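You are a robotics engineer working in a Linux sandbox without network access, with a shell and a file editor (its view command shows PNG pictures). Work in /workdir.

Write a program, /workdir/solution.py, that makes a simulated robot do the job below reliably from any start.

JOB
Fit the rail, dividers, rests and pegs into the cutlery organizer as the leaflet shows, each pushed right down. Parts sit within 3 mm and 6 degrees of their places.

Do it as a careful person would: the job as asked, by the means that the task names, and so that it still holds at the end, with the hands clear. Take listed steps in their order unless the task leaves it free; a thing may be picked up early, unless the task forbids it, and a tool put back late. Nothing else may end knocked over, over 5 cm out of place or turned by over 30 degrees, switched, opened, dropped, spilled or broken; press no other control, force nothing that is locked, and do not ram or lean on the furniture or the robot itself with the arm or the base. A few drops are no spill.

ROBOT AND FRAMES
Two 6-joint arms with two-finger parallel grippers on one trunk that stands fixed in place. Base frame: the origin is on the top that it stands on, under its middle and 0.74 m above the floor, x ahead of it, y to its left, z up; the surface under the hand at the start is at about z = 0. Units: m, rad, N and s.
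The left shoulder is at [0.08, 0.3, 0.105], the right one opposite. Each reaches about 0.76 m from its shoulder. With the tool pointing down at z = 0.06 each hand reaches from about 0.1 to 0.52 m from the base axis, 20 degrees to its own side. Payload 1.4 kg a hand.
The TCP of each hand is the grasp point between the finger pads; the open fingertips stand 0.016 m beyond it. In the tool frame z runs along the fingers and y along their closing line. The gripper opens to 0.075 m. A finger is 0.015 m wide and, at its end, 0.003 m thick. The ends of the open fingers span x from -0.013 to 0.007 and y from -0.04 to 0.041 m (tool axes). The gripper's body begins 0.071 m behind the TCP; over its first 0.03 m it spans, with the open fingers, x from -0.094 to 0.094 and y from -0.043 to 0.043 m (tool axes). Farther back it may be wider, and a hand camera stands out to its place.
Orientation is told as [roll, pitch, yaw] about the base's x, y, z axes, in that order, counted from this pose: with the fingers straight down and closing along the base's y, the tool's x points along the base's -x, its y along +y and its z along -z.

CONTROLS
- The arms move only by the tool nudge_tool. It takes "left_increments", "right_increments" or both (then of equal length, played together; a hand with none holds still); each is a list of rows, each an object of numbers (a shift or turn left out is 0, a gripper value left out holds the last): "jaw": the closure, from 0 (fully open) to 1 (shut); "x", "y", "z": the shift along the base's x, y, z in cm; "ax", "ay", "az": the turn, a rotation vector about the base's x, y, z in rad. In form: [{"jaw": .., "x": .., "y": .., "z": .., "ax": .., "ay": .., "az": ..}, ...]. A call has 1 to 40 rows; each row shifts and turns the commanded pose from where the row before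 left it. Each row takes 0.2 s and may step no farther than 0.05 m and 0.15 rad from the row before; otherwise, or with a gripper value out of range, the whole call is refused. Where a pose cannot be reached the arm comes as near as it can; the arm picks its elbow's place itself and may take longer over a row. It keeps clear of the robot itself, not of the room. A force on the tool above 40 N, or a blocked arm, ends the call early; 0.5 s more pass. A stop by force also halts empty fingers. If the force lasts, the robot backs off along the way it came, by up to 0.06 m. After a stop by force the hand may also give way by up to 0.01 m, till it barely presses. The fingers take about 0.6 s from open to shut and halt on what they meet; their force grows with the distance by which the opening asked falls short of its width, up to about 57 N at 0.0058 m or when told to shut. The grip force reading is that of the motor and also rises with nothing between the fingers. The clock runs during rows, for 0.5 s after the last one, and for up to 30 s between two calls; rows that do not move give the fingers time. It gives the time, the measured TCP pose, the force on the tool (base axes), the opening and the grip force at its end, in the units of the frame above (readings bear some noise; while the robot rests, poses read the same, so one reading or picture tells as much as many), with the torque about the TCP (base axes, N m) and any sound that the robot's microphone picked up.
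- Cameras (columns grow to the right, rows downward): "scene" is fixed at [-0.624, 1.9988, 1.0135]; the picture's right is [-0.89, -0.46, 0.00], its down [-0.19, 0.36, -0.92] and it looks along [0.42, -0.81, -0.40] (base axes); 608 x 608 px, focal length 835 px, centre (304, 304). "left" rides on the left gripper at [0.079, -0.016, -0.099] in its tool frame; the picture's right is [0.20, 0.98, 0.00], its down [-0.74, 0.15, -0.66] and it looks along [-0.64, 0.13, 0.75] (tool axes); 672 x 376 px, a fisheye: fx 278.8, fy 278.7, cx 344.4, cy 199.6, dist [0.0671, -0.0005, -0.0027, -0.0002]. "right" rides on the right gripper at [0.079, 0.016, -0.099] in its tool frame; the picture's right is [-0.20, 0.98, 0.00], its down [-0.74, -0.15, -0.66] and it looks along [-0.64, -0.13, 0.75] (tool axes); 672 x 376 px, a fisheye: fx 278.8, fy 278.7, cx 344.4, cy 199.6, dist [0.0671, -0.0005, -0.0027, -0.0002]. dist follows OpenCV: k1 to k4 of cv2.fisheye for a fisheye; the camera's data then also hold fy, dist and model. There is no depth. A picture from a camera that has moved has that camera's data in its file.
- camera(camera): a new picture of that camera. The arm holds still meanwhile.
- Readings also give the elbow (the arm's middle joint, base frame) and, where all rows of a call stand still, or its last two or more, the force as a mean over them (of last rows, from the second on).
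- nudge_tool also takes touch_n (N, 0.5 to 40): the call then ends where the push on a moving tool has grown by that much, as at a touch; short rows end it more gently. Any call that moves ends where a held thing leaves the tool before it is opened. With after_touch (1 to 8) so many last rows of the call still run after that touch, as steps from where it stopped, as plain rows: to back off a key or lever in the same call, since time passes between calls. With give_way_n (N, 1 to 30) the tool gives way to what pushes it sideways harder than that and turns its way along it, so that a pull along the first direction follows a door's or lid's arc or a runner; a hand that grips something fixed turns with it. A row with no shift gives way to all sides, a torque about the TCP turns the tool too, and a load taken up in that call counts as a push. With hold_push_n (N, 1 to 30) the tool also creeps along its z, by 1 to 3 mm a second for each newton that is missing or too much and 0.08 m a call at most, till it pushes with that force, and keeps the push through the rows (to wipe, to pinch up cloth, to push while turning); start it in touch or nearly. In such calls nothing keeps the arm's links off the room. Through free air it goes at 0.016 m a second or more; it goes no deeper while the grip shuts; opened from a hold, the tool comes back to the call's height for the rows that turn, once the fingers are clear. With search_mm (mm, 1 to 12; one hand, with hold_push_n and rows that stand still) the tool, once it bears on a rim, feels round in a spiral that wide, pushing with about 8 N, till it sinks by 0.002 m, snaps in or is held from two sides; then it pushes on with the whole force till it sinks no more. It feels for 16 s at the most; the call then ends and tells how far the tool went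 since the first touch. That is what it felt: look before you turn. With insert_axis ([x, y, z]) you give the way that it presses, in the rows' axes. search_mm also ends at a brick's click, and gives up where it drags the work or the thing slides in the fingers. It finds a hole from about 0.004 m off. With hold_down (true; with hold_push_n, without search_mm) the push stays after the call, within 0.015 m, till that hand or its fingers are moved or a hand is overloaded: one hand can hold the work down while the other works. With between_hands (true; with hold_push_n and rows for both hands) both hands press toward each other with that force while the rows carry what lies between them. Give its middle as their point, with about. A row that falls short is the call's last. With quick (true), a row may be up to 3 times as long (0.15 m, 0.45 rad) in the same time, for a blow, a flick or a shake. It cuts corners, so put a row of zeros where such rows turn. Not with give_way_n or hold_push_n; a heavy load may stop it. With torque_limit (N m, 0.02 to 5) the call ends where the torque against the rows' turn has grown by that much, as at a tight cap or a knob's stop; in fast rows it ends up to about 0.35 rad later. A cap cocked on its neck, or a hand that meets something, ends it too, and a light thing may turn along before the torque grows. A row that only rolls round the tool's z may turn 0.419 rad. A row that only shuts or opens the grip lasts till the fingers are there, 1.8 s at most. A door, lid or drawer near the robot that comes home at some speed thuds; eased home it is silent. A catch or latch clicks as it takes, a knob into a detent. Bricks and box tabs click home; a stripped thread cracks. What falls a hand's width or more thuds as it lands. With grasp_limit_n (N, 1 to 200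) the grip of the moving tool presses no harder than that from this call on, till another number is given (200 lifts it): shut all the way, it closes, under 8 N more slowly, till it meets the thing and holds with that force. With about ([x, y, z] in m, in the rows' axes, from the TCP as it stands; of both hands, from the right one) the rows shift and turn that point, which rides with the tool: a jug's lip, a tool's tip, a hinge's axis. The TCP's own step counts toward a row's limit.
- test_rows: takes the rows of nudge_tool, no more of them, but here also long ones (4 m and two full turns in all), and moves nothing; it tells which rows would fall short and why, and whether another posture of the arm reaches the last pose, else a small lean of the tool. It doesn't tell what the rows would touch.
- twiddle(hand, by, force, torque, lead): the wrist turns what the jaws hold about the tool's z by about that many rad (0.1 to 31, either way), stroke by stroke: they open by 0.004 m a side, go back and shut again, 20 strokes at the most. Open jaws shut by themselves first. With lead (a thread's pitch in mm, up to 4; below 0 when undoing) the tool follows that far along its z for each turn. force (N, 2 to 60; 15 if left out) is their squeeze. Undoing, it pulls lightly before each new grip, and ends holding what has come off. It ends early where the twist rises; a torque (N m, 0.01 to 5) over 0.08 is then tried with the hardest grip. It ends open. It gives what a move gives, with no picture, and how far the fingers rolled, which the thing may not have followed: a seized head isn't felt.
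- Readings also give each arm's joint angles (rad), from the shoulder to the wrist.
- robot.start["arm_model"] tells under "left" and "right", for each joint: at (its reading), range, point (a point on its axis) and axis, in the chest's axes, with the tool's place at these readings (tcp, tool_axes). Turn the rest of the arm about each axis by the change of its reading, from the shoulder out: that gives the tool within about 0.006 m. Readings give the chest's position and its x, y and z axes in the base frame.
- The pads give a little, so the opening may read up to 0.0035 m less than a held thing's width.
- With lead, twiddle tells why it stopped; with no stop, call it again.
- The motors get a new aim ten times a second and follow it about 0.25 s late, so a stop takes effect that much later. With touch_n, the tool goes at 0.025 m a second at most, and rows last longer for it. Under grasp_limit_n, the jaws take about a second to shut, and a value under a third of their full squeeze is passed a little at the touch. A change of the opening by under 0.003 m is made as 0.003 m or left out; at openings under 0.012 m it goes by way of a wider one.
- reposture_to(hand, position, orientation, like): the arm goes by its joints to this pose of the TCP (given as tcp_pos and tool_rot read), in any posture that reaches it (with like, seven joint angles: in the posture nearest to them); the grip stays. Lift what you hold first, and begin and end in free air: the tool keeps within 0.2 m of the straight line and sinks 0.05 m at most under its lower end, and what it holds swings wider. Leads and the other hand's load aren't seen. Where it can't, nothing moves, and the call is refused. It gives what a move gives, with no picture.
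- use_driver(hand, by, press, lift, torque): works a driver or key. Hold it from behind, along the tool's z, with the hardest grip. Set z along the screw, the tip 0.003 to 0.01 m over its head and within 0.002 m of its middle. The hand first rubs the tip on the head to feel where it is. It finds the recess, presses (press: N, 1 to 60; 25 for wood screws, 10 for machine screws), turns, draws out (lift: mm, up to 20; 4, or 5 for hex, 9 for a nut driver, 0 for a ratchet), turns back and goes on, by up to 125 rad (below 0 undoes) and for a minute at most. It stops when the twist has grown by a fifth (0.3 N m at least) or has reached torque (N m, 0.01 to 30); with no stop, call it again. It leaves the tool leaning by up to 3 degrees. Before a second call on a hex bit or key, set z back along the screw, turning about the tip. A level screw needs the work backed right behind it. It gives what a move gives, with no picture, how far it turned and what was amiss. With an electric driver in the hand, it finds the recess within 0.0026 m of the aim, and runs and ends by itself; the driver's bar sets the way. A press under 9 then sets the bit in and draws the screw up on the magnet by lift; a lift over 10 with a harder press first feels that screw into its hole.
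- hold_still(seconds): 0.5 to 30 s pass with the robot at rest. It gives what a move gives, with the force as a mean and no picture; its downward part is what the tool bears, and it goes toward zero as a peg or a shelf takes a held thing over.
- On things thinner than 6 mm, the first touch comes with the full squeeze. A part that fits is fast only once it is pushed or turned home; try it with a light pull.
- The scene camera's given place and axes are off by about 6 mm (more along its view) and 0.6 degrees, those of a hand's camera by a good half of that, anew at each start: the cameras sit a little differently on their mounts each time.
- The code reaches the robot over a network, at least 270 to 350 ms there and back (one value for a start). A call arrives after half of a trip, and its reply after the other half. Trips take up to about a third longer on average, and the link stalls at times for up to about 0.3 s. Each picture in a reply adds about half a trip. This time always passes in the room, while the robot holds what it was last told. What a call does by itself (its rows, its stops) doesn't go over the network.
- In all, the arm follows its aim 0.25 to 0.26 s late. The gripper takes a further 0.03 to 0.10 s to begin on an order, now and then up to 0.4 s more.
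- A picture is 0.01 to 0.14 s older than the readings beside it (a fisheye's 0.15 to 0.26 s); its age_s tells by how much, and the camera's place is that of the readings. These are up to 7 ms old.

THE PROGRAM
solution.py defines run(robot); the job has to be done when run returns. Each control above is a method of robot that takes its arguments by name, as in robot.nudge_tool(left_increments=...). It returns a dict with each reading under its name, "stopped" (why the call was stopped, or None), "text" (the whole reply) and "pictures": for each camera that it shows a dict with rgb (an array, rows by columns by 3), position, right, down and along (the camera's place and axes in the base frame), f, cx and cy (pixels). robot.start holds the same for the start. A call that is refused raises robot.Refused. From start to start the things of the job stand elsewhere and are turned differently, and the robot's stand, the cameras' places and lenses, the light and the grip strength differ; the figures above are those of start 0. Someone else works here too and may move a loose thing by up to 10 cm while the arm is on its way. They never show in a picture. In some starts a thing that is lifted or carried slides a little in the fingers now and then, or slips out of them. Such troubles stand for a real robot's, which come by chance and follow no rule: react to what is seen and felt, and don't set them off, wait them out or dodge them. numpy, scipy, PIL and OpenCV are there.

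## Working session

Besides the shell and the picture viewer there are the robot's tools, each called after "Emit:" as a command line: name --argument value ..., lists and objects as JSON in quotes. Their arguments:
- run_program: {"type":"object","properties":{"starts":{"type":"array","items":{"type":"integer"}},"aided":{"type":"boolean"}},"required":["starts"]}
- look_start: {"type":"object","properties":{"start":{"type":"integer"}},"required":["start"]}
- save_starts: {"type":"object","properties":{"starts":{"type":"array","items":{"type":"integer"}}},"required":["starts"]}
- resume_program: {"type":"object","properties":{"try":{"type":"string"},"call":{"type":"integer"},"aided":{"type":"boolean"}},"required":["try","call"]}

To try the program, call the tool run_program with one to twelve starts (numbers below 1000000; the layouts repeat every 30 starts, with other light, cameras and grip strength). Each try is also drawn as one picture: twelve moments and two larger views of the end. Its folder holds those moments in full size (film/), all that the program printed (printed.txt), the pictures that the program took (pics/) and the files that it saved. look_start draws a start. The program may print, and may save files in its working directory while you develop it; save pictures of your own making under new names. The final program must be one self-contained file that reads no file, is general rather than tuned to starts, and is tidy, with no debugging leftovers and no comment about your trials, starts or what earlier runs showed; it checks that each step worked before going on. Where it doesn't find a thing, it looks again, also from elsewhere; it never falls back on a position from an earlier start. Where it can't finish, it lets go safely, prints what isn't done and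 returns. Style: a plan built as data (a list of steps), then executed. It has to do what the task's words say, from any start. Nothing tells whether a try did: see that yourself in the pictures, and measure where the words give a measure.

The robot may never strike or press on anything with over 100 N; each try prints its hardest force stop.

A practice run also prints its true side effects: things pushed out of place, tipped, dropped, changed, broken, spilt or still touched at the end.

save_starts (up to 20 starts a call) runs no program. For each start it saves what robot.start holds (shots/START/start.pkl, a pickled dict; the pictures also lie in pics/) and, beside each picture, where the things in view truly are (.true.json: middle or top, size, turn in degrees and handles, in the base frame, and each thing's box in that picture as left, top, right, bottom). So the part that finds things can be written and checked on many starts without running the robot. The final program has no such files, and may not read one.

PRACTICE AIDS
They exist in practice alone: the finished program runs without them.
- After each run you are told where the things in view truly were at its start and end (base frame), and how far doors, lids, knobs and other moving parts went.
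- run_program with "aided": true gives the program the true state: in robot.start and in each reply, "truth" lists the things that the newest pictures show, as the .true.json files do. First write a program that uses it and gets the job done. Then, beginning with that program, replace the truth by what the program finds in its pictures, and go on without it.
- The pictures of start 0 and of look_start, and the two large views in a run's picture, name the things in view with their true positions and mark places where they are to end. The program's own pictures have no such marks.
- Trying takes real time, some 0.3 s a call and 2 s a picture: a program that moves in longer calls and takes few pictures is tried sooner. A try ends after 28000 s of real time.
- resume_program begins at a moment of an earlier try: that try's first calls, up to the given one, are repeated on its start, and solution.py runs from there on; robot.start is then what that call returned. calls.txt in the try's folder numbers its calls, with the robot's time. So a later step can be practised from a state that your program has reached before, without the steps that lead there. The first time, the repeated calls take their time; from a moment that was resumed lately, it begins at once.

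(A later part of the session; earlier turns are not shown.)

```bash
cd /workdir; cat src/i_job.py
```

```text
# ---------------------------------------------------------------- the job

Step = collections.namedtuple("Step", "name shape x y yaw")

# The leaflet's steps: what goes where in the organizer (mm, degrees).
PLAN = ([Step("cross rail", RAIL, 0, RAIL_Y, 0)]
        + [Step(f"long divider {k}", LONG_DIVIDER, x, 0, 90) for k, x in enumerate(SLOTS[:3], 1)]
        + [Step(f"short divider {k}", SHORT_DIVIDER, x, RAIL_Y + 25.5, 90) for k, x in enumerate(SLOTS[3:], 1)]
        + [Step(f"rest {k}", REST, x, y, 0) for k, (x, y) in enumerate(REST_HOLES, 1)]
        + [Step(f"peg {k}", PEG, *GRID[hole], 0)
           for k, hole in enumerate(((0, 1), (0, 2), (1, 0), (1, 3), (2, 0), (2, 3)), 1)])

MOVES_PER_STEP = 30
RESISTANCE = 7.0
TIPPING = 0.011  # the wrist gives this far when one end of a plate meets something
MOST_JAMS = 16
HOVER = 5 * MM
SAG = 2 * MM


def ends_of(shape):
    """The two ends of a part's lower edge; for a round part, the middle of its foot twice."""
    reach = shape.high[0] * (len(shape.turns) < 3)
    return np.array([(-reach, 0, 0), (reach, 0, 0)])


def misfit(part, frame):
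    """The offsets of the part's ends from where they'd be at this pose, along the base's axes."""
    return carry(part.frame, ends_of(part.shape)) - carry(frame, ends_of(part.shape))


class Search:
    """Guesses at how far sight is off at a narrow spot: lengthwise, sideways and in sway. Each jam rules some out."""

    def __init__(self, shape, random):
        self.pinned, self.lever = shape in PINNED, shape.high[0]
        self.errors = random.standard_t(4, (1500, 3)) * (0.9, 0.8, 0 if self.pinned else 0.6) * MM
        self.weights, self.offset = np.ones(len(self.errors)), np.zeros(3)

    def chances(self, offset):
        """The chance of each of the two ends to pass at this offset, by each guess."""
        x, y, sway = ((self.errors + offset) / MM).T
        return 1 / (1 + ((x / 1.1) ** 2 + (np.array([y - sway, y + sway]) / (1.1 if self.pinned else 0.8)) ** 2) ** 2)

    def jammed(self, offsets, ends):
        """Take in that one of these ends didn't pass at these offsets, and choose the next try."""
        offset = np.array([*offsets[:, :2].mean(0), 0 if self.pinned else (offsets[1, 1] - offsets[0, 1]) / 2])
        self.weights *= 1 - 0.9 * self.chances(offset)[ends].min(0)
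        self.offset = max(-self.errors[:300], key=lambda trial: self.chances(trial).min(0) @ self.weights)

    @property
    def frame(self):
        return flat(*self.offset[:2], self.offset[2] / self.lever)


class Job:
    """Carries out the plan, part by part.

    `leg` is the carry under way, `venture` the hand and tool pose last tried, `lost` what has to be looked for.
    """

    def __init__(self, robot):
        self.bench = Bench(robot)
        self.room, self.planner = self.bench.room, Planner(self.bench)
        self.fitted, self.lost, self.leg, self.venture = {}, [], None, None

    # Small moves near the work.

    @staticmethod
    def stages(hand, start, end):
        """Heights from start to end, one to a row; a loaded hand goes slowly, so as to keep to its line."""
        return np.linspace(start, end, 2 + int(abs(end - start) / ((2 if hand.load else 4) * MM)))[1:]

    def glide(self, hand, goal):
        """Move straight up or down to a pose, after the short way sideways."""
        up = hand.way_up(goal)
        hand.creep([pose(height * up) @ goal for height in self.stages(hand, (hand.tool.frame - goal)[:3, 3] @ up, 0)])

    def settle(self, hand, goal, tolerance):
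        """Glide to a pose and correct by the readings, till the load or the tool is this near or meets something."""
        points = carry(hand.load.own, ends_of(hand.load.shape)) if hand.load else np.zeros((1, 3))
        for _ in range(4):
            self.glide(hand, goal)
            if norm(hand.force) > RESISTANCE or (hand.load and self.room.gap_now(hand) < 1 * MM):
                return
            hand.trim_aim()
            offsets = (carry(hand.tool.frame, points) - carry(goal, points)) * (1, 1, 0.5)
            if norms(offsets).max() < tolerance:
                return

    def rise(self, hand, height, backward=False):
        """Move the aim straight to this height over the tool, or behind it, or as far as the arm can."""
        aim = hand.true_pose(hand.aim)
        up = -aim[:3, 2] if backward else hand.way_up(aim)
        heights = self.stages(hand, 0, height + (hand.tool.frame - aim)[:3, 3] @ up)
        path = hand.solve(np.array([pose(height * up) for height in heights]) @ aim)
        hand.play(list(itertools.takewhile(hand.reaches, path)), pace=0.3, pause=1)

    def arrive(self, hand, goal, heights, jaw=None):
        """Travel to the greatest of these heights above a tool pose that the arm reaches with ease."""
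        self.venture = hand, goal
        options = hand.solve(np.array([pose(height * hand.way_up(goal)) for height in heights]) @ goal)
        self.room.travel(hand, options[np.flatnonzero(hand.slack(options) > 0.04).max(initial=0)], jaw)

    # Picking up.

    def hover(self, leg):
        """Bring the open fingers over the part, by sight, and give the tool's pose for the grip."""
        part, hand, origin, bench = leg.part, leg.hand, leg.places[ORIGIN], self.bench
        self.arrive(hand, part.frame @ leg.grip.tool, origin.rise + np.arange(4) * 4 * MM, leg.grip.width + 2 * PLAY)
        for _ in range(4):
            view = bench.picture(hand)
            bench.see_ground(view, origin.fixture)
            upsets = [stirred(part.shape, part.frame, tumbled, 4, 4) for tumbled in sorted({False, not origin.fixture})]
            if not bench.see(view, part, *upsets, least=0.3 if origin.fixture else 0.45):
                raise Lost(part)
            goal = part.frame @ leg.grip.tool
            if norm(np.cross((goal - hand.tool.frame)[:3, 3], hand.way_up(goal))) < 6 * MM:
                return goal
            self.glide(hand, pose(origin.rise * hand.way_up(goal)) @ goal)
        raise Trouble(f"the hand doesn't come to rest over the {part.name}")

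    def grasp(self, leg):
        part, hand, grip, fixture = leg.part, leg.hand, leg.grip, leg.places[ORIGIN].fixture
        goal = self.hover(leg)
        self.settle(hand, goal, 1.2 * MM)
        if hand.tool.frame[2, 3] > goal[2, 3] + 5 * MM:
            raise Trouble(f"the fingers don't get round the {part.name}")
        hand.play(jaw=0)
        if not -4 * MM < hand.opening - grip.width < 2 * MM:
            hand.play(jaw=grip.width + 2 * PLAY)
            raise Lost(part)
        view = self.bench.picture(hand)
        if fixture:
            self.bench.see(view, fixture)
        offset = twist(inverse(hand.tool.frame) @ part.frame @ grip.tool) * (0, 1, 0, 1, 0, 1)
        doubt = spread((0.3, 0.5, 0.25), (0.7, 0.25, 0.7), grip.tool) * (1 if fixture else 4)
        part.put(hand.tool, untwist(offset) @ inverse(grip.tool), doubt)
        hand.load = part
        self.bench.see(view, part)
        self.leg = leg._replace(grip=grip._replace(tool=inverse(part.own)))

    def pick(self, leg):
        """Grasp and lift a part; if it slides far in the fingers, it had better be put back."""
        self.grasp(leg)
        self.rise(leg.hand, leg.places[ORIGIN].rise)
        self.see_load(self.bench.picture(leg.hand))
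        slid = twist(leg.part.own @ leg.grip.tool)
        if norm(slid[3:]) > 10 * MM or norm(slid[:3]) > 15 * DEG:
            leg.to_go[:] += 2 * LEG_COST * (np.arange(len(leg.places)) != ORIGIN)

    def hand_over(self, leg):
        """Hold a plate upright, and have the other hand take it by its faces."""
        giver, self.leg = leg.hand, leg._replace(handovers=leg.handovers - 1)
        onward, joints = self.planner.meeting(leg)
        self.room.travel(giver, joints)
        self.see_load(self.bench.picture(giver))
        try:
            with self.room.beside(giver, giver.joints):
                self.grasp(onward)
            giver.load = None
            giver.play(jaw=leg.grip.width + 2 * PLAY)
        finally:
            holder, other = self.leg.hand, self.room.other(self.leg.hand)
            self.rise(other, CLEAR, backward=True)
            with self.room.beside(holder, holder.joints):
                self.room.travel(other, other.home)
        self.see_load(self.bench.picture(holder))

    def check_load(self, hand):
        """Make sure that the fingers still hold their part."""
        if hand.load and hand.opening < self.leg.grip.width - 4.5 * MM:
            part, hand.load, self.leg = hand.load, None, None
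            part.put(None, part.frame, SNUG)
            raise Lost(part)

    def see_load(self, view, in_the_open=True):
        self.check_load(view.hand)
        if not self.bench.see_load(view, self.leg.grip) and in_the_open:
            self.bench.find_load(view, self.leg.grip)

    # Setting down.

    def watch(self, hand, place):
        """Take a picture of the part over its place, and give its offsets from there."""
        view = self.bench.picture(hand)
        self.bench.see_ground(view, place.fixture)
        self.see_load(view, misfit(hand.load, place.frame)[:, 2].min() > max(place.gates, default=0) + 2 * MM)
        return misfit(hand.load, place.frame)

    def aim(self, hand, place, height):
        """Bring the part to this height above its place, and line it up by sight."""
        for _ in range(5):
            offsets = self.watch(hand, place)
            aside, low = norms(offsets[:, :2]).max(), offsets[:, 2].min()
            if max(aside, 0.4 * abs(offsets[:, 2] - height).max()) < (2.5 if place.fixture else 6) * MM:
                return
            if aside > 8 * MM and low < place.rise - 10 * MM:
                raise Trouble(f"the {hand.load.name} is far off its line")
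            over = shift(z=max(height, low) if aside > 8 * MM else height) @ place.frame
            self.settle(hand, over @ inverse(hand.load.own), 1.5 * MM)

    def thread(self, hand, place, search, gate, bottom):
        """Lower the part in steps from over a gate; if it meets something, give its offsets and the ends that did."""
        part, pinned = hand.load, place.shape in PINNED
        self.aim(hand, place, gate + HOVER)
        goal = place.frame @ search.frame @ inverse(part.own)
        self.settle(hand, shift(z=gate + HOVER) @ goal, 0.7 * MM)
        level_lag = hand.lag()[1]
        offsets = misfit(part, place.frame) @ place.frame[:3, :3]
        for height in np.append(np.arange(gate + 2 * MM, bottom + 1 * MM, -3 * MM), bottom):
            if hand.force[2] > RESISTANCE:
                break
            self.glide(hand, shift(z=height) @ goal)
            tipped = 0 if pinned or height < 8 * MM else (hand.lag()[1] - level_lag) * part.own[1, 1]
            if abs(tipped) > TIPPING or hand.force[2] > RESISTANCE:
                return offsets, [int(tipped < 0)] if abs(tipped) > TIPPING else [0, 1]
            offsets = misfit(part, place.frame) @ place.frame[:3, :3]
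        return (offsets, [0, 1]) if hand.force[2] > RESISTANCE else None

    def insert(self, hand, place):
        """Thread the part through the place's gates and push it home."""
        gates = place.gates or [4 * MM]
        searches = {gate: Search(place.shape, self.bench.random) for gate in gates}
        gate, jams = gates[0], 0
        while jams < MOST_JAMS:
            lower = [other for other in gates if other < gate]
            jam = self.thread(hand, place, searches[gate], gate, lower[0] + HOVER if lower else -14 * MM)
            if lower and not jam:
                gate = lower[0]
                continue
            if not place.gates:
                return self.rise(hand, 1 * MM)
            heights = self.watch(hand, place)[:, 2]
            if heights.max() < (3.5 if place.shape in PINNED else 10) * MM:
                return self.rise(hand, 1 * MM)
            gate, jams = min(gates, key=lambda other: abs(other - heights.max() - SAG)), jams + 1
            excess = heights.max() - gate
            misjudged = jam and place.shape in PINNED and 1.5 * MM < abs(excess) < 12 * MM
            if misjudged:
                self.bench.feel_load(hand, excess)
                heights -= excess
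            if jam and not (misjudged and jams < 3):
                searches[gate].jammed(*jam)
            gate = gate if jams % 5 else gates[0]
            self.rise(hand, gate + HOVER - heights.min())
        self.leg.to_go[SEAT] += LEG_COST * (place.fixture is self.bench.tray)
        raise Trouble(f"the {hand.load.name} won't go in")

    def release(self, hand, place):
        """Let go of the part, and check that it stays."""
        part, width = hand.load, self.leg.grip.width
        held = part.frame
        hand.play(jaw=width + 2 * PLAY)
        hand.load = self.leg = None
        if place.fixture:
            sliding = part.shape not in PINNED and place.fixture is not self.bench.tray
            part.put(place.fixture, place.local, PLAY_IN_SEAT[part.shape] + spread(0, (4 * sliding, 0, 0)))
        else:
            rest = flat(*held[:2, 3], yaw_of(held @ inverse(place.local))) @ shift(*-place.local[:2, 3]) @ place.local
            part.put(None, rest, spread((0.2, 0.2, 1.5), (1.5, 1.5, 0.2), level(rest)))
        self.rise(hand, CLEAR)
        view = self.bench.picture(hand)
        self.bench.see_ground(view, place.fixture, strict=False)
        if not self.bench.see(view, part, least=0.35):
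            raise Lost(part)

    def put(self, leg):
        """Take the held part to the best place that is left for it."""
        place = self.planner.destination(leg)
        self.arrive(leg.hand, place.frame @ inverse(leg.part.own), place.rise + np.arange(7) * 4 * MM)
        self.insert(leg.hand, place)
        self.release(leg.hand, place)

    # The steps.

    def back_off(self):
        """Lift the hands out of whatever they are close to."""
        for hand in self.bench.hands:
            for _ in range(3):
                if self.room.gap_now(hand) < 6 * MM:
                    self.rise(hand, CLEAR / 2)

    def seat(self, step):
        return Place(step.shape, self.bench.tray, flat(step.x * MM, step.y * MM, step.yaw * DEG, FLOOR * MM))

    def fit(self, step):
        """Bring a part to the step's seat, dealing with whatever goes wrong on the way."""
        spare = [thing for thing in self.bench.things
                 if thing.shape is step.shape and thing not in self.fitted.values()]
        seat, origins, trouble = self.seat(step), [], None
        for _ in range(MOVES_PER_STEP):
            try:
                for hand in self.bench.hands:
                    self.check_load(hand)
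                if trouble:
                    self.back_off()
                trouble = None
                if self.lost:
                    self.bench.find(self.lost[-1], [seat] + origins)
                    self.lost.pop()
                elif self.leg:
                    (self.hand_over if self.leg.handovers else self.put)(self.leg)
                elif any(map(seat.holds, spare)):
                    self.fitted[step] = next(filter(seat.holds, spare))
                    return
                else:
                    origins = [Place(part.shape, part.parent, part.own) for part in spare]
                    leg = self.planner.plan(spare, seat)
                    self.pick(leg)
                    spare = [leg.part]
            except Trouble as error:
                trouble = error
                if self.venture:
                    self.planner.failures[self.venture[0]].append(self.venture[1])
                    self.venture = None
                if isinstance(error, Lost) and error.thing not in self.lost + [hand.load for hand in self.bench.hands]:
                    self.lost.append(error.thing)
        raise Trouble(f"{step.name}: {trouble or 'it takes too many moves'}")

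    def inspect(self):
        """Look the organizer over, and take back the steps whose parts no picture shows in their seats."""
        doubtful = dict(self.fitted)
        for _ in range(4):
            if doubtful:
                tops = np.array([carry(part.frame, part.shape.high * UP) for part in doubtful.values()])
                view = self.bench.look(tops, 0.22, skip=doubtful.values())
                self.bench.see_ground(view, self.bench.tray, strict=False)
                doubtful = {step: part for step, part in doubtful.items() if not self.bench.see(view, part, least=0.4)}
        for step in doubtful:
            del self.fitted[step]
        return list(doubtful.items())

    def wind_up(self):
        """Set down what is still held, and take the hands clear."""
        for _ in range(5):
            with contextlib.suppress(Trouble):
                for hand in self.bench.hands:
                    self.check_load(hand)
                self.back_off()
                if self.leg:
                    self.leg.to_go[SEAT] = np.inf
                    self.put(self.leg)
                for hand in self.bench.hands:
                    self.room.travel(hand, hand.home)
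                return
        if self.leg:
            with contextlib.suppress(Trouble):
                self.leg.hand.nudge([{"z": -1.0}] * 30, touch_n=6)
            with contextlib.suppress(Trouble):
                self.leg.hand.play(jaw=self.leg.grip.width + 2 * PLAY)
                self.rise(self.leg.hand, 2 * CLEAR)

    def do(self, plan):
        try:
            self.lost = self.bench.survey()
            for step in plan:
                self.fit(step)
            for step, part in self.inspect():
                self.lost.append(part)
                self.fit(step)
        except (Trouble, np.linalg.LinAlgError) as trouble:
            print(f"Stopped, because {trouble}.")
        self.wind_up()
        undone = [step.name for step in plan if step not in self.fitted]
        print("Not done: " + ", ".join(undone) if undone else "All parts are fitted.")


def run(robot):
    Job(robot).do(PLAN)
```

```bash
cd /workdir; cat src/g_bench.py
```

```text
# ---------------------------------------------------------------- looking

CELL = 0.005
TABLE = np.stack(np.meshgrid(np.arange(-0.1, 0.7, CELL), np.arange(-0.95, 0.95, CELL), [0.0]), -1)[:, :, 0]
TABLE_REACH = 0.6
NARROW = 14 * MM
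LOOK_LOW, LOOK_HIGH = np.array([-0.9, -0.9, -1.0, -1.2, -1.0, -1.9]), np.array([0.9, 1.1, 1.0, -0.1, 1.0, 1.9])
GRAIN = spread(0.03, 0.1)
SNUG = spread(0.2, 0.2)
NUDGED = spread((0, 0, 1.5), (5, 5, 0))
PLAY_IN_SEAT = {
    RAIL: spread((0.3, 0.02, 0.1), (0.8, 0.4, 0.05)),
    LONG_DIVIDER: spread((0.3, 0.02, 0.15), (0.5, 0.4, 0.05)),
    SHORT_DIVIDER: spread((0.3, 0.05, 0.5), (0.5, 0.4, 0.05)),
    REST: spread((0.1, 0.1, 2), (0.6, 0.6, 0.05)),
    PEG: spread(0.1, (0.6, 0.6, 0.05)),
}

# How a held part may slip: how far (mm), give or take a swivel (degrees) and shifts across and along (mm).
# The first, a mere swivel, shows only on a plate.
SLIPS = ((0, 4, 0.5, 0.5), (6, 3, 0.7, 2.5), (13, 4, 1, 4))

# What the kit's two stands hold at first: (name, shape, x, y, z in mm).
STOCK = {
    RACK: [("rail", RAIL, 55, RACK_SLOTS[3], 6)] + [("long divider", LONG_DIVIDER, 0, y, 6) for y in RACK_SLOTS[:3]],
    BOARD: [("short divider", SHORT_DIVIDER, 88, y, 6) for y in (-35, 35)]
    + [("peg", PEG, x, y, BOARD_TOP) for x, y in PEG_HOLES],
}

TOPS = {TRAY: RIM * MM, RACK: 50 * MM, BOARD: BOARD_TOP * MM}
EDGE_WEIGHT = 4

# The ways in which a loose part can come to rest on a level floor.
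ATTITUDES = {
    REST: [shift(z=PIN * MM), shift(z=8.9 * MM) @ turn(x=90 * DEG), shift(z=10.3 * MM) @ turn(y=26.8 * DEG)],
    PEG: [shift(z=PIN * MM), shift(z=8.9 * MM) @ turn(x=90 * DEG)],
    **dict.fromkeys((RAIL, LONG_DIVIDER, SHORT_DIVIDER), [shift()]),
}


def stirred(shape, frame, tumbled, degrees, millimetres):
    """The covariance of a turn and a shift on the floor; a thing that has tumbled may also lean on something."""
    lean, lift = (12, 4) if tumbled else (0.1, 0.2)
    return spread((lean, lean, degrees), (millimetres, millimetres, lift), pose(shape.middle) @ level(frame))


class View(Picture):
    """A picture by a hand's camera; it holds good till that hand moves."""

    def __init__(self, hand, data):
        super().__init__(data)
        self.hand = hand
        self.cover_gripper(hand.camera.own, hand.opening)
        self.wood = self.rgb[..., 0] > 1.25 * self.rgb[..., 2] + 3

    def pixels(self, points):
        return self.project(carry(inverse(self.hand.camera.frame), points))

    def point_at(self, pixel, height):
        camera = self.hand.camera.frame
        ray = camera[:3, :3] @ self.rays(pixel)
        return camera[:3, 3] + ray * (height - camera[2, 3]) / min(ray[2], -0.05)

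    def silhouette(self, shape, frame):
        mask = np.zeros_like(self.blind)
        for box in shape.solids:
            corners = carry(inverse(self.hand.camera.frame) @ frame, grid(*box))
            if corners[:, 2].min() > 0.005:
                cv2.fillConvexPoly(mask, cv2.convexHull(np.rint(self.project(corners)).astype(np.int32)), 1)
        return mask

    def tint(self, model, frame):
        """How strongly the model's coloured parts show their own tone, at this pose in the camera's frame."""
        levels = [self.layer(shape.tone)[self.silhouette(shape, self.hand.camera.frame @ frame @ local) > self.blind]
                  for shape, local in model if shape.tone != "wood"]
        return sum(map(np.sum, levels)) / (1 + sum(map(len, levels)))

    def table_map(self, height):
        """The table from above: whether wood stands this high, and in two channels the doubled angle of its edges."""
        wood = np.where(self.wood, 1, -1).astype(np.float32) * (self.blind == 0)
        low, high = (self.pixels(TABLE + (0, 0, z)).astype(np.float32) for z in (2 * MM, height))
        stands = np.minimum(*(cv2.remap(wood, pixels, None, cv2.INTER_LINEAR) for pixels in (low, high)))
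        fine = cv2.resize(high, None, fx=4, fy=4)
        shade = cv2.GaussianBlur(cv2.remap(self.layer("wood"), fine, None, cv2.INTER_LINEAR), (0, 0), 1)
        slope = cv2.Sobel(shade, -1, 1, 0) + 1j * cv2.Sobel(shade, -1, 0, 1)
        slope *= cv2.remap(abs(wood), fine, None, cv2.INTER_NEAREST)
        edges = slope ** 2 / (abs(slope) ** 2 + 0.25 ** 2)
        channels = [cv2.GaussianBlur(cv2.resize(part, stands.shape[::-1], interpolation=cv2.INTER_AREA), (0, 0), 0.8)
                    for part in (edges.real, edges.imag)]
        return cv2.merge([stands, *channels]) * (norms(TABLE - self.hand.camera.frame[:3, 3]) < 0.75)[..., None]

    def walnut_mask(self):
        mask = ((cv2.GaussianBlur(self.layer("walnut"), (0, 0), 1) > 0) & (self.blind == 0)).astype(np.uint8)
        return cv2.morphologyEx(mask, cv2.MORPH_OPEN, np.ones((3, 3), np.uint8))


class Fall:
    """Works out where a dropped plate lies, by trying it in many poses on a relief of all else against the pictures.

    A throw is the x and y of the plate's middle, its yaw and its roll; its height and slope follow from the relief.
    """

    NORMALS = turns(2, np.arange(8) * math.pi / 8)[:, :2, 1].astype(np.float32)

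    def __init__(self, part, others, leaflet, random):
        self.shape, self.others, self.leaflet, self.random, self.witnesses = part.shape, others, leaflet, random, []
        self.origin = np.array([*carry(part.frame, part.shape.middle)[:2], yaw_of(part.frame), 0])
        self.scatter = np.array([0.045, 0.045, 0.02 / part.shape.high[0], 1.2])
        self.gauge = np.array([1, 1, part.shape.high[0], 0.02]) / MM
        face = grid(np.linspace(-0.92, 0.92, 24), [0], (0.14, 0.38, 0.62, 0.86)) * part.shape.high
        self.face = face[part.shape.contains(face)]
        self.relief = np.zeros((400, 400), np.float32)
        boxes = [carry(thing.frame, grid(*box)) for thing in others for box in thing.shape.solids]
        for corners in sorted(boxes, key=lambda corners: corners[:, 2].max()):
            cells = np.stack(self.cells(*corners.T[:2]), 1, dtype=np.int32)
            cv2.fillConvexPoly(self.relief, cv2.convexHull(cells), max(0, corners[:, 2].max()))

    def cells(self, x, y):
        return [((place - middle) / (2 * MM) + 200.5).astype(np.int32) for place, middle in zip((x, y), self.origin)]

    def height_at(self, x, y):
        column, row = np.clip(self.cells(x, y), 0, 399)
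        return self.relief[row, column]

    @staticmethod
    def sector(steps):
        return np.rint(np.arctan2(steps[..., 1], steps[..., 0]) * 8 / math.pi).astype(int) % 8

    def poses(self, throws):
        x, y, yaw, roll = throws.astype(np.float32).T[..., None]
        half = self.shape.high[0]
        stations = np.linspace(3 * MM - half, half - 3 * MM, round(half / (3 * MM)), dtype=np.float32)
        needed = np.zeros((len(throws), len(stations)), np.float32)
        for thick, high in itertools.product((-2 * MM, 2 * MM), np.linspace(-21 * MM, 21 * MM, 5).tolist()):
            aside, up = thick * np.cos(roll) - high * np.sin(roll), thick * np.sin(roll) + high * np.cos(roll)
            ground = self.height_at(x + stations * np.cos(yaw) - aside * np.sin(yaw),
                                    y + stations * np.sin(yaw) + aside * np.cos(yaw))
            needed = np.maximum(needed, ground - up + MM)
        slopes = np.linspace(-1, 1, 29, dtype=np.float32) * min(0.07 / half, 0.8)
        heights = np.stack([(needed - slope * stations).max(1) for slope in slopes], 1)
        frames = turns(2, yaw[:, 0]) @ turns(1, -np.arctan(slopes[heights.argmin(1)])) @ turns(0, roll[:, 0])
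        frames[:, :3, 3] = np.column_stack([x, y, heights.min(1)])
        return frames @ pose(-self.shape.middle)

    def add(self, view):
        """Note for each pixel how high the known things reach, and how much speaks for the plate's edge or face."""
        camera, patch = view.hand.camera.frame, np.ones((5, 5), np.uint8)
        rays = view.rays(np.indices(view.size).T) @ camera[:3, :3].T
        rays /= np.minimum(rays[..., 2:], -0.2)
        known = np.zeros(view.blind.shape, np.float32)
        for height in np.arange(2, 84, 2) * MM:
            known[self.height_at(*(camera[:2, 3] + rays[..., :2] * (height - camera[2, 3])).T).T >= height] = height
        back, floor = inverse(self.leaflet), camera[:3, 3] - rays.reshape(-1, 3) * camera[2, 3]
        printed = LEAFLET.hides(carry(back, floor), carry(back, camera[:3, 3]))
        printed = printed.reshape(known.shape) & (known == 0)

        marks = (np.split(view.slopes(1.2), len(TONES))[TONES.index(self.shape.tone)] @ self.NORMALS.T) ** 2
        model = [(thing.shape, thing.frame) for thing in self.others]
        pixels, normals, _ = Contour(view, model, inverse(camera), camera[2, :3], (), 9000).at(inverse(camera))
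        outlines = np.zeros_like(marks)
        outlines[(*np.rint(pixels).astype(int).T[::-1], self.sector(normals[:, ::-1] * (1, -1)))] = 1
        fresh = (marks - 0.25) * (cv2.dilate(sum(np.roll(outlines, k, 2) for k in (-1, 0, 1)), patch) == 0)
        fresh[printed] *= 0.3
        edges = {reach: (cv2.dilate(fresh, np.ones((2 * reach + 1,) * 2)) - 0.03 * reach) * (view.blind == 0)[..., None]
                 for reach in (1, 3, 6)}

        if self.shape.tone == "cherry":
            face = np.clip(8 * (cv2.blur(view.layer("cherry"), (3, 3)) - 0.48), -1, 1)
        else:
            face = np.where(view.wood, cv2.dilate(known, patch) == 0, -1)
        face = cv2.blur(face - marks.max(2) ** 2 + (outlines * (1 - 2 * cv2.dilate(marks, patch))).sum(2), (3, 3))
        face = np.where(printed, np.minimum(face, 0), face) * (view.blind == 0)
        self.witnesses.append((view, camera, cv2.erode(known, patch[1:4, 1:4]), edges, face))

    def scores(self, throws, reach):
        """How well each throw explains the pictures, if its edges may be off by this many pixels."""
        frames = self.poses(throws)
        away = np.column_stack([(throws - self.origin)[:, :2], 2 * np.sin((throws - self.origin)[:, 2] / 2)])
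        result = -6 * ((away / self.scatter[:3]) ** 2).sum(1) + 100 * np.minimum(frames[:, 2, 2] + 0.4, 0)
        stride, size = len(self.shape.edges) // 120, self.shape.high - self.shape.low
        places, ways, first, second, spacing = np.split(self.shape.edges[::stride], [3, 6, 9, 12], axis=1)
        for view, camera, known, edges, face in self.witnesses:
            def seen(points):
                pixels = view.project(carry(inverse(camera) @ frames, points))
                index = tuple(np.clip(pixels + 0.5, 0, view.size - 1).astype(int).transpose(2, 0, 1)[::-1])
                inside = (abs(pixels - view.size / 2) < view.size / 2).all(2)
                return pixels, index, inside & (carry(frames, points)[..., 2] > known[index] - 2 * MM)

            eye = carry(inverse(frames), camera[None, :3, 3])
            pixels, index, free = seen(places)
            free &= np.maximum(((eye - places) * first).sum(2), ((eye - places) * second).sum(2)) > 0
            steps = seen(places + stride * spacing * ways)[0] - pixels
            result += (free * norms(steps) * edges[reach][(*index, self.sector(steps))]).sum(1)
            _, index, free = seen(self.face)
            sight = eye[:, 0] - self.shape.middle
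            area = abs(unit(sight)) @ (size.prod() / size) * view.focal.prod() / (sight ** 2).sum(1)
            result += 0.15 * area * (free * face[index]).mean(1)
        return result

    def guess(self):
        """The pose that best explains the pictures, and its score for each picture."""
        throws = self.origin + self.scatter * self.random.standard_normal((16000, 4))
        throws[::2, 3] = self.random.choice((-90, 0, 90), len(throws) // 2) * DEG
        values = np.concatenate([self.scores(some, 6) for some in np.split(throws, 16)])
        for count, width, reach in ((80, 5, 6), (50, 3, 3), (25, 3, 3), (12, 1.5, 1), (8, 1, 1)):
            leaders = distinct(throws, values, np.diag(self.gauge ** 2), count, 8)
            trials = leaders[:, None] + width / self.gauge * self.random.standard_t(3, (len(leaders), 60, 4))
            for k, (spun, flipped) in enumerate(itertools.product((0, 1), repeat=2)):
                trials[:, k] = leaders * (1, 1, 1, 1 - 2 * spun) + (0, 0, spun * math.pi, flipped * math.pi)
            throws = trials.reshape(-1, 4)
            values = self.scores(throws, reach)
        return self.poses(throws[[values.argmax()]])[0], values.max() / len(self.witnesses)


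class Bench:
    """The things on the table: finds them, and keeps track of them from picture to picture.

    `leads` are patches that may be loose parts, `middle` is the table's middle along y,
    and `leaflet` is the pose of the room that is left for the leaflet.
    """

    def __init__(self, robot):
        self.robot, self.belief, self.things = robot, Belief(), []
        self.hands = [Hand(robot, self.belief, name) for name in HANDS]
        self.room = Room(self.hands, self.things)
        self.random = np.random.default_rng(0)
        self.uncalibrated, self.leads, self.middle, self.leaflet = list(self.hands), [], 0.0, None
        self.tray, self.rack, self.board = self.add("organizer", TRAY), self.add("rack", RACK), self.add("board", BOARD)
        for stand in (self.rack, self.board):
            for name, shape, *place in STOCK[stand.shape]:
                self.add(name, shape, stand, pose(np.array(place) * MM))
        for hand in self.hands:
            self.picture(hand, robot.start)

    def add(self, name, shape, parent=None, local=shift(z=-1)):
        """A new thing; till it's found, it is kept out of the way under the table."""
        self.things.append(Thing(self.belief, name, shape, parent, local, SNUG))
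        return self.things[-1]

    def picture(self, hand, reply=None):
        data = (reply or self.robot.camera(camera=hand.name))["pictures"][hand.name]
        if hand in self.uncalibrated and hand.opening > FULL_OPENING - 1 * MM:
            guess, jacobian = self.belief.relation(hand.camera, hand.tool)
            doubt = self.belief.doubt(jacobian) + GRAIN
            fit = fit_model(Picture(data), [(FINGERTIPS, np.eye(4))], guess, doubt, UP)
            if fit.support > 0.7:
                self.belief.absorb(jacobian, doubt, twist(fit.frame @ inverse(guess)), fit.information)
                self.uncalibrated.remove(hand)
        hand.view = View(hand, data)
        return hand.view

    def model(self, thing):
        return [(thing.shape, np.eye(4))] + [(part.shape, part.own) for part in self.things if part.parent is thing]

    def fit(self, view, thing, upset=0, lead=np.eye(4)):
        """Fit the thing and what it holds, allowing for an upset of this covariance round a move by `lead`."""
        back = inverse(view.hand.camera.frame)
        guess, jacobian = self.belief.relation(view.hand.camera, thing)
        doubt = self.belief.doubt(jacobian) + adjoint(guess) @ (GRAIN + upset) @ adjoint(guess).T
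        guess = guess @ lead
        others = [(other.shape, other.frame) for other in self.things if thing not in (other, other.parent)]
< truncated lines 264-345 >
...art.own @ grip.tool)[2, 3] > 3 * MM:
                unslip = inverse(grip.tool @ part.own)
                rivals.append(self.fit(view, part, spread((0, 1, 0), (0.7, 0, 0.7), axes), unslip))
        best = max((fit for fit in rivals if fit.beats(still)), key=lambda fit: fit.merit, default=still)
        return self.accept(part, best, 0.45)

    def find_load(self, view, grip):
        """Try a held part at all the angles to which it may have swivelled from this grip."""
        part = view.hand.load

        def suppose(local):
            part.put(view.hand.tool, local, SNUG)
            part.blur(spread((0, 7, 0), (4, 0, 6), inverse(local)))

        swivels = turns(1, np.arange(-72, 73, 12) * DEG)
        self.choose(view, part, suppose, swivels @ shift(z=5 * MM) @ inverse(grip.tool), 0.65)

    @staticmethod
    def feel_load(hand, excess):
        """Take in that the held part hangs this much lower than thought."""
        axes = hand.slide_axes()
        hand.load.error = hand.load.error @ axes @ shift(z=excess / -(hand.load.frame @ axes)[2, 2]) @ inverse(axes)
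        hand.load.blur(spread((0, 1, 0), (0.7, 0, 0.3), axes))

    def sights(self, view, cameras, points, distance, solids=()):
        """How well each camera pose shows each point, from 0 to 1."""
        local = carry(inverse(cameras), points)
        lengths = norms(local)
        steep = np.clip(((cameras[:, None, 2, 3] - points[:, 2]) / lengths - 0.35) / 0.4, 0, 1)
        result = view.open_at(view.project(local)) * steep * np.exp(-3 * np.log(lengths / distance) ** 2)
        result *= np.clip(2.5 * local[..., 2] / lengths - 1, 0, 1)
        for (row, camera), (shape, frame) in itertools.product(zip(result, cameras), solids):
            row *= ~shape.hides(carry(inverse(frame), points), carry(inverse(frame), camera[:3, 3]))
        return result

    def screens(self, skip=()):
        return self.room.robot + [(thing.shape, thing.frame) for thing in self.things
                                  if thing.parent not in [hand.tool for hand in self.hands] and thing not in skip]

    def look(self, points, distance, weights=None, skip=(), unlike=()):
        """Take the picture that best shows the points from about this distance, along a line unlike these."""
        weights = np.full(len(points), 1 / len(points)) if weights is None else weights / weights.sum()
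        options = []
        for hand in self.hands:
            joints = self.random.uniform(LOOK_LOW, LOOK_HIGH, (12000, 6))
            joints[:, 0] += math.atan2(*(weights @ points - hand.foot)[1::-1])
            cameras = hand.true_pose(joints) @ hand.camera.own
            toward = weights @ points - cameras[:, :3, 3]
            promise = (unit(toward) * cameras[:, :3, 2]).sum(1) - unit(toward)[:, 2]
            sameness = (5 * unit(toward) @ unit(np.reshape(unlike, (-1, 3))).T - 4).max(1, initial=0)
            promise -= abs(np.log(norms(toward) / distance)) + 9 * (hand.slack(joints) < 0.06) + sameness
            joints, cameras, sameness = (each[np.argsort(-promise)[:400]] for each in (joints, cameras, sameness))
            toll = 0.03 * norms(joints - hand.aim) + 0.15 * bool(hand.load) + hand.cramp(joints) + 0.6 * sameness
            toll += 9 * (self.room.gap(hand, joints, hand.opening, hand.load_balls(), [hand.load]) < 0.02)
            best = np.argsort(toll - self.sights(hand.view, cameras, points, distance) @ weights)[:12]
            worth = self.sights(hand.view, cameras[best], points, distance, self.screens(skip)) @ weights - toll[best]
            options += [(value, hand, joints[k]) for value, k in zip(worth, best) if value > -1]
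        for _, hand, joints in sorted(options, key=lambda option: -option[0])[:4]:
            with contextlib.suppress(Trouble):
                self.room.travel(hand, joints, None if hand.load or hand in self.uncalibrated else NARROW)
                return self.picture(hand)
        raise Trouble("no camera can be brought to look")

    def look_at(self, thing, frame, distance):
        return self.look(carry(frame, thing.shape.corners), distance, skip=self.things)

    def footprint(self, view, fixture):
        """Where on the table the fixture's outline and top edges best match the picture, as (score, pose)."""
        model = self.model(fixture)
        corners = [carry(local, shape.corners)[:, :2] / CELL for shape, local in model]
        half = round(norms(np.vstack(corners)).max()) + 4
        inside = np.zeros((2 * half + 1,) * 2, np.uint8)
        for outline in corners:
            cv2.fillConvexPoly(inside, cv2.convexHull(np.rint(outline + half).astype(np.int32)), 1)
        ring = cv2.dilate(inside, np.ones((7, 7), np.uint8)) - inside
        places = np.vstack([carry(local, shape.edges[:, :3]) for shape, local in model])
        ways = np.vstack([shape.edges[:, 3:6] @ local[:3, :3].T for shape, local in model])
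        top = abs(places[:, 2] - TOPS[fixture.shape]) < 0.7 * MM
        edges = np.zeros(inside.shape, complex)
        cells = np.rint(places[top, 1::-1] / CELL + half).astype(int)
        np.add.at(edges, tuple(cells.T), -(ways[top, 0] + 1j * ways[top, 1]) ** 2)
        area, edges = inside / inside.sum() - ring / ring.sum(), EDGE_WEIGHT * edges / top.sum()
        table = np.pad(view.table_map(TOPS[fixture.shape]), ((half, half), (half, half), (0, 0)))
        found = []
        for angle in range(0, 360, 3):
            turned = edges * np.exp(2j * angle * DEG)
            template = cv2.warpAffine(np.dstack([area, turned.real, turned.imag]).astype(np.float32),
                                      cv2.getRotationMatrix2D((half, half), -angle, 1), inside.shape)
            _, score, _, (column, row) = cv2.minMaxLoc(cv2.matchTemplate(table, template, cv2.TM_CCORR))
            found.append((score, flat(*TABLE[row, column, :2], angle * DEG)))
        return max(found, key=lambda match: match[0])

    def scan(self, fixtures):
        """Look along the table and give the likeliest rough pose of each fixture."""
        matches = [[] for _ in fixtures]
        for y in (0.5, 0.17, -0.17, -0.5):
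            view = self.look(grid((-0.15, 0, 0.15), (-0.2, 0, 0.2), [0]) + (0.3, y, 0), 0.42, skip=self.things)
            for fixture, found in zip(fixtures, matches):
                found.append(self.footprint(view, fixture))
        return [max(found, key=lambda match: match[0])[1] for found in matches]

    def find_fixture(self, fixture, hint):
        for attempt in range(6):
            if attempt in (2, 4):
                hint, = self.scan([fixture])
            view = self.look_at(fixture, hint, 0.36)
            _, hint = self.footprint(view, fixture)
            if self.recognise(view, fixture, [(None, frame, False) for frame in (hint, hint @ turn(z=math.pi))], 0.55):
                return
        raise Trouble(f"the {fixture.name} can't be found")

    def blobs(self, view, part):
        """Patches of walnut that no known thing explains, as (mask, middle on the table)."""
        mask = view.walnut_mask()
        for thing in self.things:
            if thing is not part and thing.shape.tone != "wood":
                mask &= 1 - cv2.dilate(view.silhouette(thing.shape, thing.frame), np.ones((7, 7), np.uint8))
        count, labels, stats, middles = cv2.connectedComponentsWithStats(mask)
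        found = []
        for k in range(1, count):
            point = view.point_at(middles[k], 0.02)
            area = stats[k, cv2.CC_STAT_AREA] * (norm(point - view.hand.camera.frame[:3, 3]) / view.focal[0] / MM) ** 2
            on_table = -0.09 < point[0] < 0.52 and abs(point[1] - self.middle) < TABLE_REACH + 0.05
            if 250 < area < 4000 and stats[k, cv2.CC_STAT_AREA] > 60 and on_table:
                found.append(((labels == k).astype(np.uint8), point))
        return found

    def set_down(self, view, pixel, shape, attitude):
        """The fixture, if any, that a part rests on whose middle is seen at this pixel, and the part's pose."""
        def on_floor(height):
            middle = carry(attitude, shape.middle)
            return pose(view.point_at(pixel, height + middle[2]) - middle) @ attitude

        for fixture in (self.tray, self.rack, self.board):
            slab, back = fixture.shape.boxes[0], inverse(fixture.frame)
            standing, sunk = on_floor(slab[2, 1]), on_floor(slab[2, 1] - PIN * MM)
            if attitude[2, 2] > 0.99 and (norms(fixture.shape.holes[:, :2] - (back @ sunk)[:2, 3]) < 12 * MM).any():
                return fixture, sunk
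            if (abs(carry(back @ standing, shape.middle) - slab.mean(1)) < np.diff(slab)[:, 0] / 2)[:2].all():
                return fixture, standing
        return None, on_floor(0)

    def likely_poses(self, view, shape, mask):
        """The few resting poses of the shape whose silhouettes best cover the mask, as guesses to recognise it by."""
        pixel, scored = np.argwhere(mask).mean(0)[::-1], []
        for attitude, angle in itertools.product(ATTITUDES[shape], range(0, 360, 12)):
            if attitude[2, 2] < 0.99 or angle < 360 / len(shape.turns):
                fixture, frame = self.set_down(view, pixel, shape, turn(z=angle * DEG) @ attitude)
                silhouette = view.silhouette(shape, frame) & (view.blind == 0)
                scored.append(((silhouette & mask).sum() / (silhouette | mask).sum(), fixture, frame))
        best = sorted(scored, key=lambda entry: -entry[0])[:8]
        return [(fixture, frame, tumbled) for _, fixture, frame in best for tumbled in (False, True)]

    def find_part(self, part):
        """Search the table for a loose part, outward from where it was last."""
        near = part.frame[:3, 3] * (1, 1, 0)
        part.put(None, shift(*near[:2], -1), SNUG)
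        unseen = TABLE[::8, ::8].reshape(-1, 3) + (0, 0, 0.025)
        unseen = unseen[(unseen[:, 0] < 0.5) & (abs(unseen[:, 1] - self.middle) < TABLE_REACH)]
        unseen = unseen[self.room.ball_gaps(np.pad(unseen, ((0, 0), (0, 1))), self.room.solids()) > 0.005]
        weights = np.exp(-norms(unseen - near) / 0.08)
        for _ in range(14):
            while self.leads:
                point = self.leads.pop(int(np.argmin([norm(lead - near) for lead in self.leads])))
                if self.examine(part, point):
                    return
            some = np.argsort(-weights)[:100]
            view = self.look(unseen[some], 0.28, weights[some])
            self.see(view, self.board, NUDGED)
            shown, = self.sights(view, view.hand.camera.frame[None], unseen, 0.28, self.screens())
            weights *= 1 - 0.995 * np.minimum(2.5 * shown, 1)
            self.leads = [point for _, point in self.blobs(view, part)]
        raise Trouble(f"a {part.name} can't be found")

    def examine(self, part, point):
        """Take close looks at a patch of walnut from two sides, and tell whether it is this part."""
        around = point + 0.02 * np.array([(1, 1, 0), (1, -1, 0), (-1, 1, 0), (-1, -1, 0), (0, 0, 0.8)])
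        sight, known = (), False
        for _ in range(4):
            view = self.look(around, 0.19, skip=[part], unlike=sight)
            sight = point - view.hand.camera.frame[:3, 3]
            self.see_ground(view, None)
            if known and self.see(view, part, stirred(part.shape, part.frame, True, 5, 5), least=0.6):
                return True
            close = [mask for mask, middle in self.blobs(view, part) if norm(middle - point) < 0.04]
            if not close:
                break
            guesses = [guess for mask in close for guess in self.likely_poses(view, part.shape, mask)]
            known = self.recognise(view, part, guesses, 0.55)
        return known

    def find_plate(self, part):
        """Look at where a plate fell from several sides, till a close look bears out how it lies."""
        fall = Fall(part, [thing for thing in self.things if thing is not part], self.leaflet, self.random)
        part.put(None, flat(*fall.origin[:3], -1), SNUG)
        wide = carry(flat(*fall.origin[:3], 0.02), part.shape.corners * (1.2, 20, 0.5))
        sights, frame = [], None

        def suppose(frame):
            local = inverse(self.tray.frame) @ frame
            in_tray = (abs(carry(local, part.shape.middle)) < TRAY.high)[:2].all()
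            doubt = spread((5, 2, 2), (4, 2.5, 2.5), pose(part.shape.middle))
            part.put(self.tray if in_tray else None, local if in_tray else frame, doubt)

        for attempt in range(9):
            close = attempt >= 3 and attempt % 3 < 2
            points = carry(frame, part.shape.corners) if close else wide
            view = self.look(points, 0.21 if close else 0.28, skip=self.things, unlike=sights[-3:])
            sights.append(points.mean(0) - view.hand.camera.frame[:3, 3])
            self.see_ground(view, None)
            fall.add(view)
            if attempt >= 2:
                frame, score = fall.guess()
                steady = close and norms(carry(frame, part.shape.corners) - points).max() < 10 * MM
                if steady and score > 22 and self.choose(view, part, suppose, [frame], 0.4):
                    return
        raise Trouble(f"the {part.name} can't be found")

    def find(self, thing, places):
        """Look for a thing that isn't where it was thought to be; a part may have stayed at one of these places."""
        if thing.shape in TOPS:
            return self.find_fixture(thing, thing.frame)
        last = thing.frame
        for place in places:
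            if place.fixture and norm((place.frame - last)[:2, 3]) < 0.06:
                thing.put(place.fixture, place.local @ place.nearest_turn(last), PLAY_IN_SEAT[thing.shape])
                view = self.look_at(thing, thing.frame, 0.2)
                self.see_ground(view, place.fixture)
                if self.see(view, thing, spread((0, 0, 2), (4, 0.5, 0)), spread((0, 4, 0), (1, 0.5, 10)), least=0.55):
                    return
        thing.put(None, last, SNUG)
        (self.find_part if thing.shape in PINNED else self.find_plate)(thing)

    def survey(self):
        """Find the organizer and the two stands, and give the loose rests, which are yet to be found."""
        for hand in self.hands:
            with contextlib.suppress(Trouble):
                hand.play([np.append(hand.aim[0], hand.home[1:]), hand.home], pace=0.8)
        fixtures = [self.tray, self.rack, self.board]
        for fixture, hint in zip(fixtures, self.scan(fixtures)):
            self.find_fixture(fixture, hint)
        self.middle = (self.rack.frame[1, 3] + self.board.frame[1, 3]) / 2
        front = max(carry(fixture.frame, fixture.shape.corners)[:, 0].max() for fixture in fixtures) + 0.015
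        self.leaflet = shift(front, self.tray.frame[1, 3]) @ turn(y=LEAFLET_LEAN)
        self.room.fences = [(SURROUNDINGS, shift(y=self.middle)), (LEAFLET, self.leaflet)]
        return [self.add("rest", REST, None, self.board.frame @ shift(-0.12, 0, -1)) for _ in REST_HOLES]
```

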